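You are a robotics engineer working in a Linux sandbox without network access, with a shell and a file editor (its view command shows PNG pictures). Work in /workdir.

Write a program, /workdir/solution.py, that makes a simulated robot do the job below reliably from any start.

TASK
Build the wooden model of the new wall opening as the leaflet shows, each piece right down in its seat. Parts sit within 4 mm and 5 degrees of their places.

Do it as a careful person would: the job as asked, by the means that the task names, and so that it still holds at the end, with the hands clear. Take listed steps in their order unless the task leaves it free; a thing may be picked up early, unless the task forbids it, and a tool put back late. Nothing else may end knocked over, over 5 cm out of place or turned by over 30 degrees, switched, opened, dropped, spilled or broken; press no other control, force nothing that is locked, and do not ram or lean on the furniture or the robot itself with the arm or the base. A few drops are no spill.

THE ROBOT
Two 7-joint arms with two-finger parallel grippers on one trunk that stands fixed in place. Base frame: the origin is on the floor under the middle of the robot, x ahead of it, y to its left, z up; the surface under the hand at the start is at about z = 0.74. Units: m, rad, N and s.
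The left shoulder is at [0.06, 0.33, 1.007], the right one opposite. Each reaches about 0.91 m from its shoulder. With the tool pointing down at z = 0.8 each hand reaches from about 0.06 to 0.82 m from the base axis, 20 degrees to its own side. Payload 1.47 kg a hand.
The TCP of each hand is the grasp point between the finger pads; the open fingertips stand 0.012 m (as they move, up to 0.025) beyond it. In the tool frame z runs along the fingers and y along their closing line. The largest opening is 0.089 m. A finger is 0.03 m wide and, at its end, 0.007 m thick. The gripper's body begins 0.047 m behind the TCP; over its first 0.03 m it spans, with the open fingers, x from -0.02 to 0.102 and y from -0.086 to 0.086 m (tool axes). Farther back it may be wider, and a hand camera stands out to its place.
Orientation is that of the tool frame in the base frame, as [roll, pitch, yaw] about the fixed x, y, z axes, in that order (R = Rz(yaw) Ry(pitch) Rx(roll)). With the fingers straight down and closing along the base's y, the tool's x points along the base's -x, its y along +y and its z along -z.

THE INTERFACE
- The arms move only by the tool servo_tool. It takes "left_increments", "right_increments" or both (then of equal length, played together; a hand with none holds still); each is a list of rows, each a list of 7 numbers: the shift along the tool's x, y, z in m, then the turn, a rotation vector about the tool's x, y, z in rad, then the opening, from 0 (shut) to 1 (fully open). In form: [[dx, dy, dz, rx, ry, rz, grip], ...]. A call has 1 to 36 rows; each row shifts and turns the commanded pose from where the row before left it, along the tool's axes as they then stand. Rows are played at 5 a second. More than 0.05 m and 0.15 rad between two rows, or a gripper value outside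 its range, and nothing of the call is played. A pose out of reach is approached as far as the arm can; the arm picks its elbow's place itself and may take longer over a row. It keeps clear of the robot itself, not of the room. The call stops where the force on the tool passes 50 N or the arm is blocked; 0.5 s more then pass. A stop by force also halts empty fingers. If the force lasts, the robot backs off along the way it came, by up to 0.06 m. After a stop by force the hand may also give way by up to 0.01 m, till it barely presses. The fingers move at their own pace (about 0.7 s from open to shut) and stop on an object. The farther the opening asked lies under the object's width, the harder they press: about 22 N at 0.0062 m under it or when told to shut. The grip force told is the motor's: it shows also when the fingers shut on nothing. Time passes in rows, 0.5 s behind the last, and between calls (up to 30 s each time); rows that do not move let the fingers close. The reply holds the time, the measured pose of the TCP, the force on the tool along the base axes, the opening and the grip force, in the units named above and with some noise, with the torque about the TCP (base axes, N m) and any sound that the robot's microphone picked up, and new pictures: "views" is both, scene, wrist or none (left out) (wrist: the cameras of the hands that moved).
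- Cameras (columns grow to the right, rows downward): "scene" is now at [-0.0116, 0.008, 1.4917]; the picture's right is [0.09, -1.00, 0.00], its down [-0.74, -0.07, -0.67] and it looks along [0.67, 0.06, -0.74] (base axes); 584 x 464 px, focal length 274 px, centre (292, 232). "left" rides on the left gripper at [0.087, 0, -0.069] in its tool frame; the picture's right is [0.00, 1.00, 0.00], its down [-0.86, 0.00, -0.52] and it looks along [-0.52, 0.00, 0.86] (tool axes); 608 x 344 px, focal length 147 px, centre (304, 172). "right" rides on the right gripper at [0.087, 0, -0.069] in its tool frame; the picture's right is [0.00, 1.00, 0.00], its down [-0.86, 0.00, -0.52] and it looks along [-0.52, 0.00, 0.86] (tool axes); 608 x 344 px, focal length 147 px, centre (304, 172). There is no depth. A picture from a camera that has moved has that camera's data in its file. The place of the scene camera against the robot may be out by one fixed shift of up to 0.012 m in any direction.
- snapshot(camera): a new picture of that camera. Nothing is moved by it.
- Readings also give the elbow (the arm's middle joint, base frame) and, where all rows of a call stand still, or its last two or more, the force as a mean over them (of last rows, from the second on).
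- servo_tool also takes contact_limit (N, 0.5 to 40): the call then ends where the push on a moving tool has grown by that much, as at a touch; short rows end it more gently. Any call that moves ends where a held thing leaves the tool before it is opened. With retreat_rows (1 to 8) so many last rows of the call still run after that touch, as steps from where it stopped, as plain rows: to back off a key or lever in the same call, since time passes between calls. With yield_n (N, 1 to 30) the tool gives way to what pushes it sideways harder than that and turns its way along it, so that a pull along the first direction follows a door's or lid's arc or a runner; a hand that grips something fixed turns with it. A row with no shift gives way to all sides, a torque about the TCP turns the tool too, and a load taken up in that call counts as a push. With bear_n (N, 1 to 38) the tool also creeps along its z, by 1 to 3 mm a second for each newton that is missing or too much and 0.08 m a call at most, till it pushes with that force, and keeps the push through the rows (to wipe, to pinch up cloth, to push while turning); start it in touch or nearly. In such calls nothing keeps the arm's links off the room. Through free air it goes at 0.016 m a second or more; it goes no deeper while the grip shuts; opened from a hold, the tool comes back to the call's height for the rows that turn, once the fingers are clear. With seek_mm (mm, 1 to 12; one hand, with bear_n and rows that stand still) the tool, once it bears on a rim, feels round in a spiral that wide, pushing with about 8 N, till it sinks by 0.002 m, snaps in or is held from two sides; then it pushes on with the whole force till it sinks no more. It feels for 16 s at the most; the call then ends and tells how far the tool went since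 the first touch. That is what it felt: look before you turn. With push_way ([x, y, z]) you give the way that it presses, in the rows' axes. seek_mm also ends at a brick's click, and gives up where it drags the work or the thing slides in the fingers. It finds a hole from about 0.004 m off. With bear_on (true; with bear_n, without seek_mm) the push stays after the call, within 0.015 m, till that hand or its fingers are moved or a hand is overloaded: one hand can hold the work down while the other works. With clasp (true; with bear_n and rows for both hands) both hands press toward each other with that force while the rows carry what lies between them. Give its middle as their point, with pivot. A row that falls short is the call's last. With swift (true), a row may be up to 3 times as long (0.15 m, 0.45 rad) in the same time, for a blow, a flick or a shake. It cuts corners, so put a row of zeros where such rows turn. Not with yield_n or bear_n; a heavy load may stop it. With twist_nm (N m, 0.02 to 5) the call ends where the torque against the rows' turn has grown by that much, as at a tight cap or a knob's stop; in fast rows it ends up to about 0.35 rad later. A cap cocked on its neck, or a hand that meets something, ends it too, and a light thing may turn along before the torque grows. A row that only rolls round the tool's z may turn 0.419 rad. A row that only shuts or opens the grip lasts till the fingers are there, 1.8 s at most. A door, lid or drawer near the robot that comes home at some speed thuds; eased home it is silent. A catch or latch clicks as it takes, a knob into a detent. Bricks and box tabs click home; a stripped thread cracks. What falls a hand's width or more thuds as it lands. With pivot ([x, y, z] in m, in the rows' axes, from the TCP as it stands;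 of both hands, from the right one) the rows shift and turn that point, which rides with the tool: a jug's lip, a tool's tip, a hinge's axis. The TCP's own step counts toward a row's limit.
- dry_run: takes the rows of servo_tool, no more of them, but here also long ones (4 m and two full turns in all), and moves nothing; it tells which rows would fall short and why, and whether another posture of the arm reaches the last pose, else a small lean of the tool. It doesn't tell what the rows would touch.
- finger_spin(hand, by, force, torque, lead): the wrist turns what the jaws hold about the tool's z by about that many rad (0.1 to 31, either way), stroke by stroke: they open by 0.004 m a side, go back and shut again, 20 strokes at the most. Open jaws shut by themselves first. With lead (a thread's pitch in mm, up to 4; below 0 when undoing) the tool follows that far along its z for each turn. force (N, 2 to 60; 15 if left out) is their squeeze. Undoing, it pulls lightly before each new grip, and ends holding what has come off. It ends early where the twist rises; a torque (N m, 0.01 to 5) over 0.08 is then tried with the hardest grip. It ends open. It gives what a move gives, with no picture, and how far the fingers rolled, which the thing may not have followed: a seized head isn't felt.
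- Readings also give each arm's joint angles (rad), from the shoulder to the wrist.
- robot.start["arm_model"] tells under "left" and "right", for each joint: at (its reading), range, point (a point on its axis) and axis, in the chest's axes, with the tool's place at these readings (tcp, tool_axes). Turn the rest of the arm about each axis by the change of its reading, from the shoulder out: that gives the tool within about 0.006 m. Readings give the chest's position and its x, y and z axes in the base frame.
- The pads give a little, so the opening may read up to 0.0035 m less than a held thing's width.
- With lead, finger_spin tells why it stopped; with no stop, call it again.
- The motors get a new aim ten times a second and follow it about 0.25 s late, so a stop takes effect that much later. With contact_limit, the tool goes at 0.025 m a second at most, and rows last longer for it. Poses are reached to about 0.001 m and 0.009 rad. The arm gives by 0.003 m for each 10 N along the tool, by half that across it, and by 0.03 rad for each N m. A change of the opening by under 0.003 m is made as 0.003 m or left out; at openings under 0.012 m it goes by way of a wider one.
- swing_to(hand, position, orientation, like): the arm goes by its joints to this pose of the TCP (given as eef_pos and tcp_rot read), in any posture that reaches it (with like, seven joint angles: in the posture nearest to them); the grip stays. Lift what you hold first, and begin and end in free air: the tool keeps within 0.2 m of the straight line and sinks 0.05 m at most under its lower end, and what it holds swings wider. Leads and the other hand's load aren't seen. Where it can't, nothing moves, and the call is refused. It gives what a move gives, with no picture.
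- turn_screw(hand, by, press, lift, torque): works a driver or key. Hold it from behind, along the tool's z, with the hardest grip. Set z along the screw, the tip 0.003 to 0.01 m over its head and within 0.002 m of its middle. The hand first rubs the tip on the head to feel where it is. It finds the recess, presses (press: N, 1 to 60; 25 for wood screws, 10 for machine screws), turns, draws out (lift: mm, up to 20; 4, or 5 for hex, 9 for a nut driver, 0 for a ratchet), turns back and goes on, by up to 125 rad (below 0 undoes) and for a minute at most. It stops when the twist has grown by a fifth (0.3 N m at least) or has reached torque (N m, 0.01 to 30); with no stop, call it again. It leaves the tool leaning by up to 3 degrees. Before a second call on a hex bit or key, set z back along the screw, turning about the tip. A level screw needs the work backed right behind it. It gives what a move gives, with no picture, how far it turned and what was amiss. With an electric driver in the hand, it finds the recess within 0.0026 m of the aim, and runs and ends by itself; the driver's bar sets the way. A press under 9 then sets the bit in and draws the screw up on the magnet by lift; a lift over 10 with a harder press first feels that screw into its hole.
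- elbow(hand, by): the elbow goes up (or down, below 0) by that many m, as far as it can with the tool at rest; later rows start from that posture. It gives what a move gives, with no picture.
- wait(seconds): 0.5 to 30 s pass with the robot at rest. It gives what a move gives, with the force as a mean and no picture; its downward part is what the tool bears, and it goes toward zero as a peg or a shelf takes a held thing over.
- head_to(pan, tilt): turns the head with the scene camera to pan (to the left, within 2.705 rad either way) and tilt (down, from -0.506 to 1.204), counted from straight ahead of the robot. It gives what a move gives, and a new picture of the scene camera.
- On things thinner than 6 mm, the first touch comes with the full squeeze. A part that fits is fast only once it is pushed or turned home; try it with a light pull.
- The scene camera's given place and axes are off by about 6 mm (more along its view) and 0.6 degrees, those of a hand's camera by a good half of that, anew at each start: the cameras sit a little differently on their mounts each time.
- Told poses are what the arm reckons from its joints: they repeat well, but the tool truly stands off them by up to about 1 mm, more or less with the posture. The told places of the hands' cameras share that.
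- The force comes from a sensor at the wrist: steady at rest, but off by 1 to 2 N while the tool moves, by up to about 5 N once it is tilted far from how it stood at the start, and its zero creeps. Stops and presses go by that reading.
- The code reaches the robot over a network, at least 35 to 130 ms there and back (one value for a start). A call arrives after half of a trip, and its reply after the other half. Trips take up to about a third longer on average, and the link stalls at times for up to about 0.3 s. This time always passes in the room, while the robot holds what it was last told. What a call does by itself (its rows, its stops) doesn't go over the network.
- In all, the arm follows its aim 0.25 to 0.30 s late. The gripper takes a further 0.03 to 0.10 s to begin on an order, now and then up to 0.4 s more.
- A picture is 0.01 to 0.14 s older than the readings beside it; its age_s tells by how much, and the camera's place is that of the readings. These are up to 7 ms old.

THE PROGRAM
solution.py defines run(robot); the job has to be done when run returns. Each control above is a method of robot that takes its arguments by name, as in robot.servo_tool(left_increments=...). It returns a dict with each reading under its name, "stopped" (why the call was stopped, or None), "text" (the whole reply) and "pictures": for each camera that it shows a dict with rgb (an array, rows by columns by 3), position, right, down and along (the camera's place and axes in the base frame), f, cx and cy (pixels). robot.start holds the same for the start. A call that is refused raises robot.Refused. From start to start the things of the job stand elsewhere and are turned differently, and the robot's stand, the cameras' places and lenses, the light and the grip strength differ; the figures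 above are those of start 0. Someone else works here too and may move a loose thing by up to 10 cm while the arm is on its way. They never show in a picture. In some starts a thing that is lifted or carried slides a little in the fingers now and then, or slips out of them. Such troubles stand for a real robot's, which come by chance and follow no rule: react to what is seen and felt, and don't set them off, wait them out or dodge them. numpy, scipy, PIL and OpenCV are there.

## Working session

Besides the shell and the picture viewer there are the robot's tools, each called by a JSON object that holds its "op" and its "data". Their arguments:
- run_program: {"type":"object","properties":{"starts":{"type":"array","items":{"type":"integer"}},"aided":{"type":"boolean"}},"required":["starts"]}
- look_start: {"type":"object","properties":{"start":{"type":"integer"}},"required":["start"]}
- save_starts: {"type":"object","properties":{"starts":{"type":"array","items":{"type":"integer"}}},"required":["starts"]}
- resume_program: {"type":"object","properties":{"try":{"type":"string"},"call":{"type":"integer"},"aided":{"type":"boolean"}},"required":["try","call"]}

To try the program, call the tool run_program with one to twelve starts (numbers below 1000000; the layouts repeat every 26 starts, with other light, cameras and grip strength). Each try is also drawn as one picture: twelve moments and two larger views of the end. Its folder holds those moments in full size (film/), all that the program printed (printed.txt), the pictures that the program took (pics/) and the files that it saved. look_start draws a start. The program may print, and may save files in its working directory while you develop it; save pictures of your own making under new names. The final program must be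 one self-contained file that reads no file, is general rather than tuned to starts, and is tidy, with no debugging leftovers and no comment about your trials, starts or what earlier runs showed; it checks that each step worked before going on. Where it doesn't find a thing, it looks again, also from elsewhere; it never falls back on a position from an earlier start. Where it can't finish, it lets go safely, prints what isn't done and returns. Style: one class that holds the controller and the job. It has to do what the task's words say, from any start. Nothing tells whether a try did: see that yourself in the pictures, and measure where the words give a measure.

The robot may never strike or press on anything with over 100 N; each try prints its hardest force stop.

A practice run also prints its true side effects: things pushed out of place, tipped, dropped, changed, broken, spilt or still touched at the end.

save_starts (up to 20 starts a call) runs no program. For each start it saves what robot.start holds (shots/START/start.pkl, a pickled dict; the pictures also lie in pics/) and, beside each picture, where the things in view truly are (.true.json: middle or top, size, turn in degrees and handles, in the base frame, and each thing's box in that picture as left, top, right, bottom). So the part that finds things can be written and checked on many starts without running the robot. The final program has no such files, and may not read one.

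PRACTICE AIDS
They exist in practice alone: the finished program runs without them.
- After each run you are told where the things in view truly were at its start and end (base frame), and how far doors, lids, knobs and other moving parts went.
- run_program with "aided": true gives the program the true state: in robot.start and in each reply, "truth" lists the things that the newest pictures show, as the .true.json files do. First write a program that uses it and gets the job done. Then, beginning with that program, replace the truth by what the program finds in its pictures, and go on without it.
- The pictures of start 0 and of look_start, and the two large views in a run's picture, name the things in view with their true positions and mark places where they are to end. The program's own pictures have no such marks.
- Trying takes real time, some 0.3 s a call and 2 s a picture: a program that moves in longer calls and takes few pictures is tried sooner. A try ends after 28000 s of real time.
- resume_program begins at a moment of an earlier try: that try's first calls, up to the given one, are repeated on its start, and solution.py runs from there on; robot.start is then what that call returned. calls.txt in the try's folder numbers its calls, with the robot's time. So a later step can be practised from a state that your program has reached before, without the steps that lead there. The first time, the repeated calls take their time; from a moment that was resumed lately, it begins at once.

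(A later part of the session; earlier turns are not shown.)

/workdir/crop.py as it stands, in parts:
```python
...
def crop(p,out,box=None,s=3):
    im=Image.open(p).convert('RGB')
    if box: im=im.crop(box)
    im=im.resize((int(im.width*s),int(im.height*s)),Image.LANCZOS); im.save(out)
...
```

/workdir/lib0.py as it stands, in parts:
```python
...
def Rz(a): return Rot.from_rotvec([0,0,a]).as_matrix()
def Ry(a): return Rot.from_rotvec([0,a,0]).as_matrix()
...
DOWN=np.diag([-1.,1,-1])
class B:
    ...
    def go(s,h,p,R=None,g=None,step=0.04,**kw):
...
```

```bash
cd /workdir; ls runs/004_start0 runs/004_start0/*/; cat runs/004_start0/calls.txt; python3 - <<'E'
from PIL import Image
import glob
f=sorted(glob.glob('runs/004_start0/pics/*left.png'))
print(f)
W=Image.new('RGB',(1824,1032))
for k,p in enumerate(f[-5:-1]):
    W.paste(Image.open(p).resize((912,516),Image.LANCZOS),((k%2)*912,(k//2)*516))
W.save('v/a.png')
E
```

```text
runs/004_start0:
calls.txt
film
film.png
pics
printed.txt
solution.py

runs/004_start0/film/:
00_0s.png
01_0s.png
02_5s.png
03_5s.png
04_11s.png
05_11s.png
06_16s.png
07_16s.png
08_19s.png
09_19s.png
10_19s.png
11_19s.png

runs/004_start0/pics/:
000_left.json
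000_left.png
000_right.json
000_right.png
000_scene.json
000_scene.png
002_left.json
002_left.png
002_scene.json
002_scene.png
003_left.json
003_left.png
004_left.json
004_left.png
005_left.json
005_left.png
007_left.json
007_left.png
010_left.json
010_left.png
010_scene.json
010_scene.png
1 2.4 s servo_tool
2 5.2 s servo_tool
3 7.4 s servo_tool
4 9.8 s servo_tool
5 11.3 s servo_tool
6 12.9 s servo_tool
7 16.3 s servo_tool
8 18.5 s servo_tool
['runs/004_start0/pics/000_left.png', 'runs/004_start0/pics/002_left.png', 'runs/004_start0/pics/003_left.png', 'runs/004_start0/pics/004_left.png', 'runs/004_start0/pics/005_left.png', 'runs/004_start0/pics/007_left.png', 'runs/004_start0/pics/010_left.png']
```

View /workdir/v/a.png

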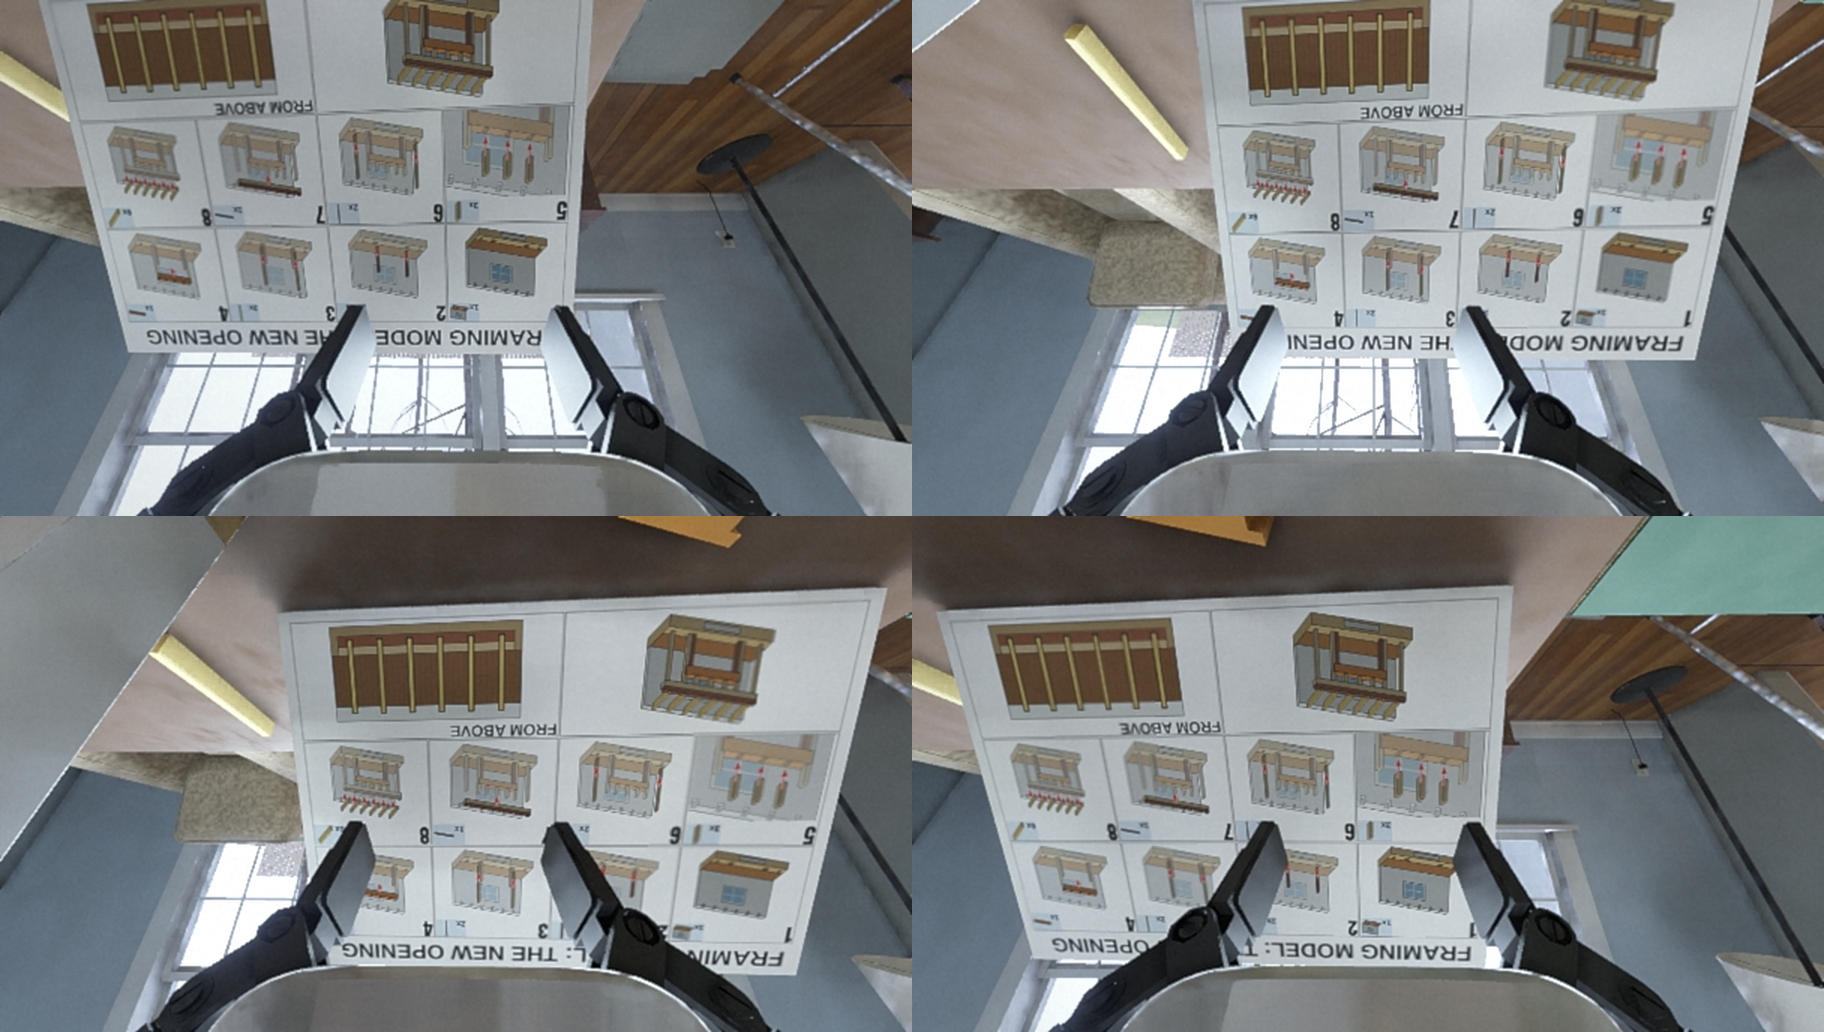

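View /workdir/runs/004_start0/film.png

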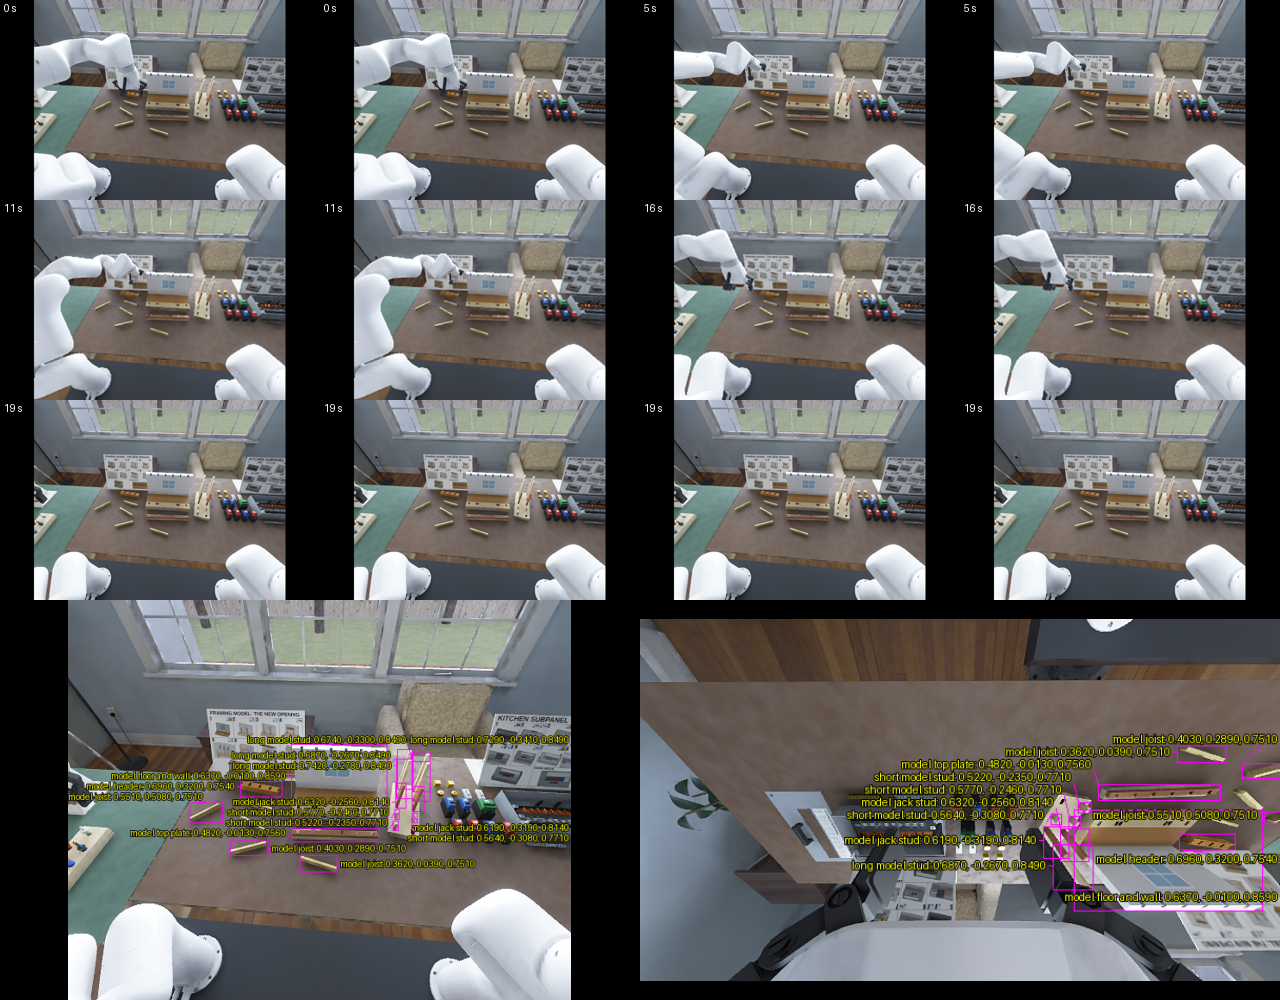

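```bash
cd /workdir; python3 - <<'E'
from PIL import Image
a=Image.open('runs/004_start0/pics/003_left.png').rotate(180).crop((215,100,575,344)).resize((1800,1220),Image.BICUBIC).save('v/a.png')
a=Image.open('runs/004_start0/pics/007_left.png').rotate(180).crop((205,100,595,300)).resize((1950,1000),Image.BICUBIC).save('v/b.png')
E
```

```text
(no output)
```

View /workdir/v/a.png

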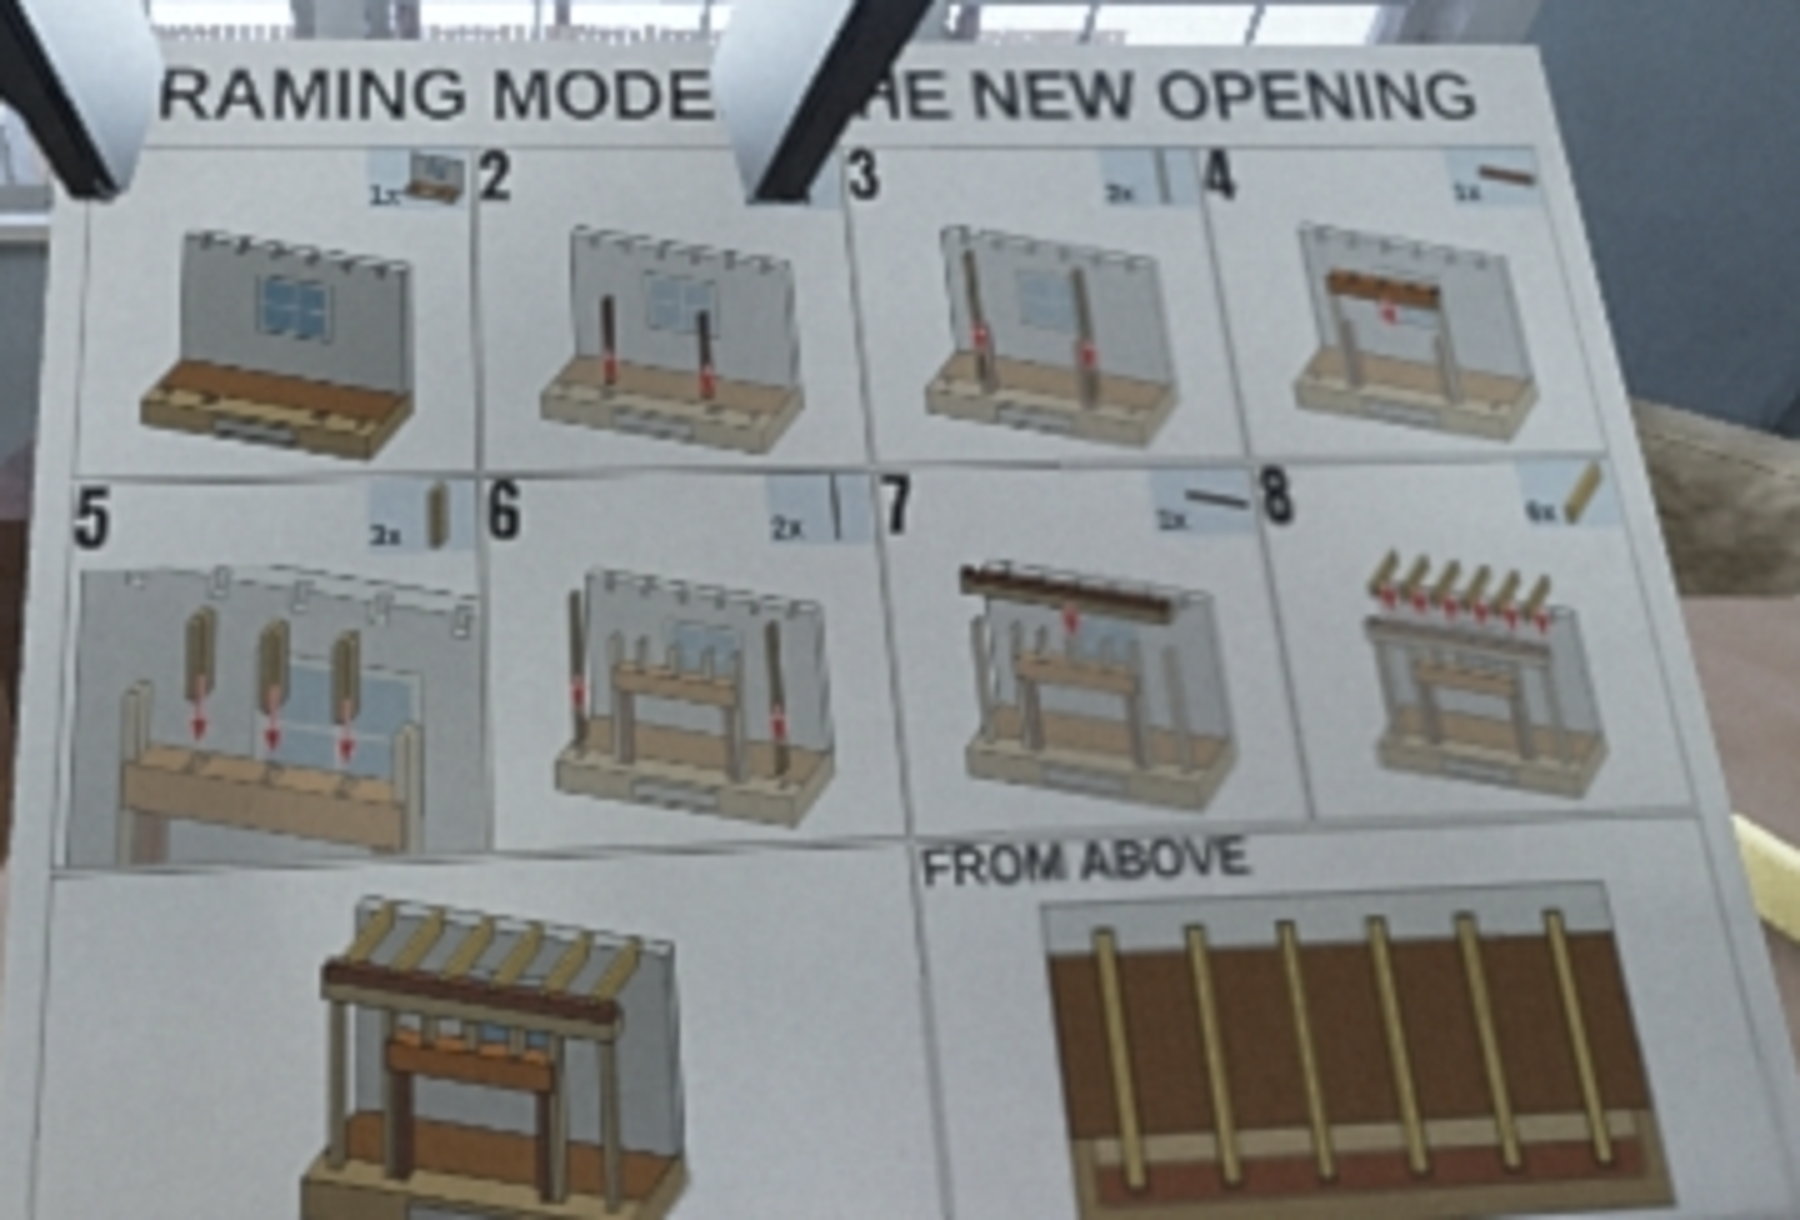

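View /workdir/v/b.png

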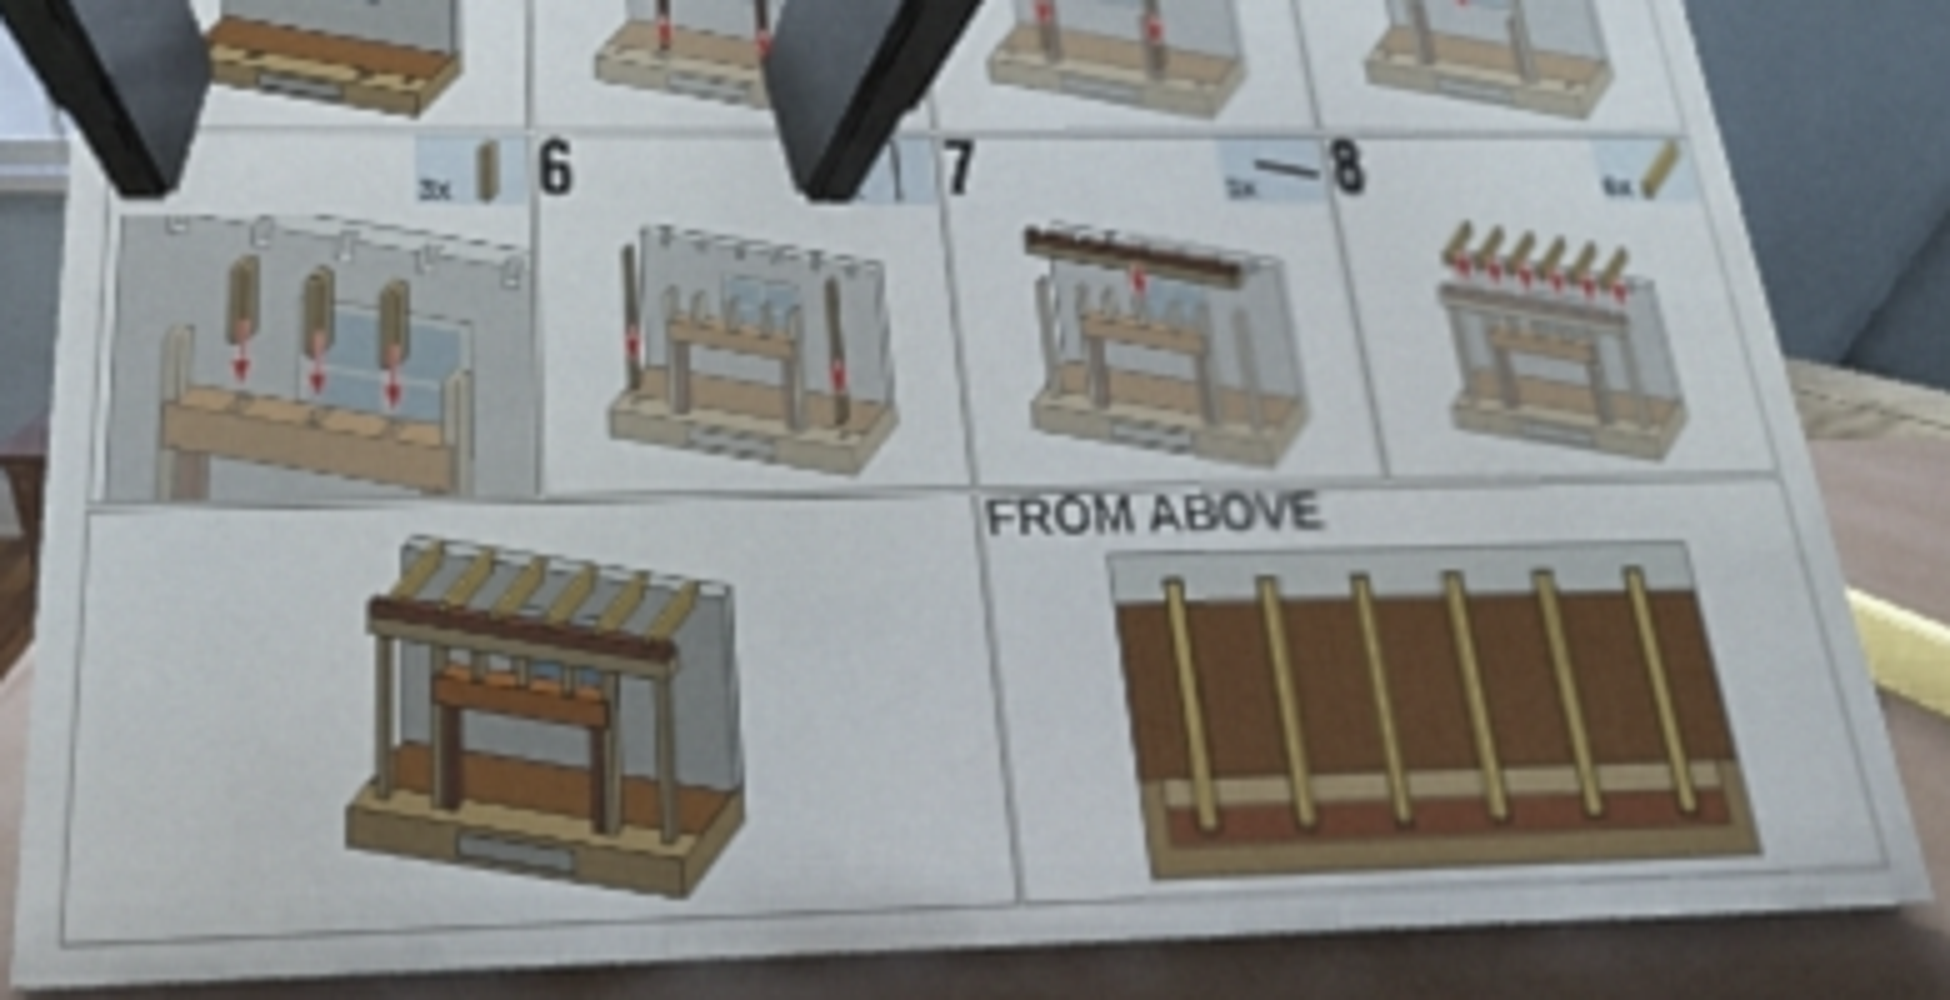

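```bash
cd /workdir; cat lib0.py > solution.py; cat >> solution.py <<'E'
def run(robot):
    b=B(robot)
    V=dict(views='wrist')
    D=Ry(0.45)@DOWN
    h='left'
    b.go(h,[0.42,0.1,0.95],DOWN)
    b.go(h,[0.52,0.09,0.82],DOWN,**V)
    b.go(h,[0.52,-0.01,0.82],DOWN,**V)
    b.go(h,[0.52,-0.11,0.82],DOWN,**V)
    b.go(h,[0.59,-0.11,0.81],DOWN,**V)
    b.go(h,[0.59,0.09,0.81],DOWN,**V)
    b.go(h,[0.55,0.09,0.81],D,**V)
    b.go(h,[0.55,-0.11,0.81],D,**V)
    b.go(h,[0.47,-0.11,0.80],DOWN,**V)
    b.go(h,[0.47,0.09,0.80],DOWN,**V)
    b.go(h,[0.54,0.09,0.80],DOWN,**V)
    b.go(h,[0.5,0.09,1.05],DOWN)
    b.go(h,[0.72,0.08,1.005],DOWN,**V)
    b.go(h,[0.72,-0.1,1.005],DOWN,**V)
    b.go(h,[0.78,-0.0,1.005],DOWN,**V)
    b.go(h,[0.6,0.32,1.05],DOWN)
    b.go(h,[0.67,0.32,0.80],DOWN,**V)
    b.go(h,[0.67,0.32,0.80],Rz(-0.9)@DOWN,**V)
    b.go(h,[0.51,0.31,0.80],DOWN,**V)
    b.go(h,[0.3,0.5,1.05],DOWN)
    h='right'
    b.go(h,[0.45,-0.28,1.0],DOWN,**V)
    b.go(h,[0.5,-0.28,0.83],DOWN,**V)
    b.go(h,[0.5,-0.28,1.0],DOWN)
    b.go(h,[0.7,-0.3,1.0],DOWN,**V)
E
```

```text
(no output)
```

{"op": "run_program", "data": {"starts": [0], "aided": true}}

```text
start 0: the program ran to its end; ended at 45 s after 24 calls; force stops 0; side effects: none; picture: runs/005_start0/film.png
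truly, at the start (base frame, m): model floor and wall middle [0.637, -0.01, 0.859], turned -90.0 degrees; long model stud middle [0.729, -0.341, 0.849], turned -101.0 degrees; long model stud middle [0.742, -0.278, 0.849], turned -101.0 degrees; long model stud middle [0.674, -0.33, 0.849], turned -101.0 degrees; long model stud middle [0.687, -0.267, 0.849], turned -101.0 degrees; model jack stud middle [0.619, -0.319, 0.814], turned -101.0 degrees; model jack stud middle [0.632, -0.256, 0.814], turned -101.0 degrees; short model stud middle [0.564, -0.308, 0.771], turned -101.0 degrees; short model stud middle [0.577, -0.246, 0.771], turned -101.0 degrees; short model stud middle [0.522, -0.235, 0.771], turned -101.0 degrees; model header middle [0.696, 0.32, 0.754], turned -100.0 degrees; model top plate middle [0.482, -0.013, 0.756], turned -88.0 degrees; model joist middle [0.362, 0.039, 0.751], turned -15.0 degrees; model joist middle [0.403, 0.289, 0.751], turned 22.0 degrees; model joist middle [0.551, 0.508, 0.751], turned -136.0 degrees; model joist middle [0.509, 0.307, 0.751], turned -28.0 degrees
truly, at the end (base frame, m): model floor and wall middle [0.637, -0.01, 0.859], turned -90.0 degrees; long model stud middle [0.729, -0.341, 0.849], turned -101.0 degrees; long model stud middle [0.742, -0.278, 0.849], turned -101.0 degrees; long model stud middle [0.674, -0.33, 0.849], turned -101.0 degrees; long model stud middle [0.687, -0.267, 0.849], turned -101.0 degrees; model jack stud middle [0.619, -0.319, 0.814], turned -101.0 degrees; model jack stud middle [0.632, -0.256, 0.814], turned -101.0 degrees; short model stud middle [0.564, -0.308, 0.771], turned -101.0 degrees; short model stud middle [0.577, -0.246, 0.771], turned -101.0 degrees; short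 model stud middle [0.522, -0.235, 0.771], turned -101.0 degrees; model header middle [0.696, 0.32, 0.754], turned -100.0 degrees; model top plate middle [0.482, -0.013, 0.756], turned -88.0 degrees; model joist middle [0.362, 0.039, 0.751], turned -15.0 degrees; model joist middle [0.851, 0.02, 0.751], turned -95.0 degrees; model joist middle [0.403, 0.289, 0.751], turned 22.0 degrees; model joist middle [0.551, 0.508, 0.751], turned -136.0 degrees
left [0.42 0.1  0.95] err [ 0.0002 -0.0001 -0.0006] [0.002 0.002 0.002] None [-0.3, -0.1, -0.3] 1.4
left [0.52 0.09 0.82] err [0.0006 0.0002 0.0006] [-0.001  0.002  0.002] None [-0.4, 0.1, -0.2] 3.2
left [ 0.52 -0.01  0.82] err [-0.0003 -0.0007  0.0004] [ 0.001 -0.002 -0.004] None [0.1, 0.2, 0.1] 4.4
left [ 0.52 -0.11  0.82] err [-0.0008  0.0001  0.    ] [ 0.001  0.002 -0.002] None [-0.2, -0.5, -0.1] 5.8
left [ 0.59 -0.11  0.81] err [0.0002 0.0001 0.    ] [ 0.001  0.002 -0.002] None [0.0, -0.3, -0.4] 6.9
left [0.59 0.09 0.81] err [-0.0009 -0.0008 -0.0001] [-0.004 -0.003  0.007] None [0.1, 0.0, 0.0] 9.3
left [0.55 0.09 0.81] err [0.0004 0.0008 0.0002] [-0.001 -0.003 -0.001] None [-0.1, -0.5, -0.5] 11.6
left [ 0.55 -0.11  0.81] err [-0.0012  0.0406 -0.0013] [ 0.    -0.001 -0.004] None [0.1, -0.4, -0.7] 13.3
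left [ 0.47 -0.11  0.8 ] err [0.0002 0.0002 0.0009] [0.002 0.005 0.   ] None [-0.2, -0.3, -0.3] 15.1
left [0.47 0.09 0.8 ] err [-0.0009 -0.0001 -0.0004] [-0.004 -0.003  0.   ] None [-0.5, 0.1, 0.1] 16.7
left [0.54 0.09 0.8 ] err [ 0.001   0.0005 -0.0001] [-0.002  0.002  0.   ] None [-0.3, -0.4, -0.1] 17.7
left [0.5  0.09 1.05] err [-0.0017 -0.0008 -0.0005] [ 0.006 -0.004 -0.   ] None [-0.2, 0.3, -0.4] 19.8
left [0.72  0.08  1.005] err [-0.0333  0.0016  0.0063] [-0.002  0.002 -0.   ] None [-0.3, -0.1, -0.1] 21.8
left [ 0.72  -0.1    1.005] err [-0.0342  0.1783  0.0063] [-0.002  0.    -0.   ] None [0.0, 0.0, 0.0] 22.7
left [ 0.78  -0.     1.005] err [-0.094   0.0784  0.0062] [-0.002  0.    -0.   ] None [-0.1, 0.0, -0.1] 23.5
left [0.6  0.32 1.05] err [ 0.0001 -0.0011 -0.0003] [-0.002 -0.     0.002] None [0.0, 0.0, -0.1] 26.4
left [0.67 0.32 0.8 ] err [0.0007 0.0018 0.0005] [-0.002 -0.     0.002] None [-0.1, 0.2, -0.3] 29.2
left [0.67 0.32 0.8 ] err [ 0.0005 -0.0002 -0.0009] [0.004 0.002 0.32 ] None [-0.1, 0.0, -0.1] 31.8
left [0.51 0.31 0.8 ] err [-0.0009  0.0009 -0.0006] [ 0.002 -0.002 -0.002] None [0.1, -0.1, -0.2] 34.2
left [0.3  0.5  1.05] err [-0.0015 -0.0005 -0.0003] [-0.001 -0.007  0.006] None [0.0, -0.4, 0.1] 36.9
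right [ 0.45 -0.28  1.  ] err [-0.0002  0.0002  0.0003] [-0.002  0.002 -0.002] None [0.0, -0.2, 0.3] 39.5
right [ 0.5  -0.28  0.83] err [ 0.001  -0.0002  0.    ] [-0.    -0.     0.002] None [0.0, 0.1, 0.2] 41.4
right [ 0.5  -0.28  1.  ] err [-0.0013 -0.0007  0.0011] [ 0.    -0.004  0.001] None [-0.1, -0.4, 0.6] 43.0
right [ 0.7 -0.3  1. ] err [ 0.0002  0.0003 -0.0016] [0.001 0.002 0.001] None [-0.2, -0.5, -0.6] 45.0
```

```bash
cd /workdir; cat > sheet.py <<'E'
import sys,glob,os
from PIL import Image,ImageDraw
def sheet(files,out='v/a.png',s=1.5,cols=2,rot=True,box=None):
    ims=[]
    for p in files:
        im=Image.open(p).convert('RGB')
        if box: im=im.crop(box)
        if rot and 'scene' not in p and 'film' not in p: im=im.rotate(180)
        im=im.resize((int(im.width*s),int(im.height*s)),Image.BICUBIC)
        ImageDraw.Draw(im).text((3,3),'/'.join(p.split('/')[-3::2]),fill=(255,255,0)); ims.append(im)
    w=max(i.width for i in ims);h=max(i.height for i in ims)
    W=Image.new('RGB',(w*min(cols,len(ims)),h*((len(ims)+cols-1)//cols)))
    for k,im in enumerate(ims): W.paste(im,((k%cols)*w,(k//cols)*h))
    W.save(out)
E
ls runs/005_start0/pics/*.png | tr '\n' ' '; python3 - <<'E'
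from sheet import *
f=sorted(glob.glob('runs/005_start0/pics/*left.png'))[1:]
sheet(f[:6],'v/a.png');sheet(f[6:11]+f[13:14],'v/b.png');sheet(f[14:]+sorted(glob.glob('runs/005_start0/pics/*right.png'))[1:],'v/c.png')
E
```

```text
runs/005_start0/pics/000_left.png runs/005_start0/pics/000_right.png runs/005_start0/pics/000_scene.png runs/005_start0/pics/002_left.png runs/005_start0/pics/003_left.png runs/005_start0/pics/004_left.png runs/005_start0/pics/006_left.png runs/005_start0/pics/007_left.png runs/005_start0/pics/008_left.png runs/005_start0/pics/010_left.png runs/005_start0/pics/011_left.png runs/005_start0/pics/012_left.png runs/005_start0/pics/014_left.png runs/005_start0/pics/016_left.png runs/005_start0/pics/018_left.png runs/005_start0/pics/019_left.png runs/005_start0/pics/021_left.png runs/005_start0/pics/023_left.png runs/005_start0/pics/024_left.png runs/005_start0/pics/027_right.png runs/005_start0/pics/029_right.png runs/005_start0/pics/031_right.png 
```

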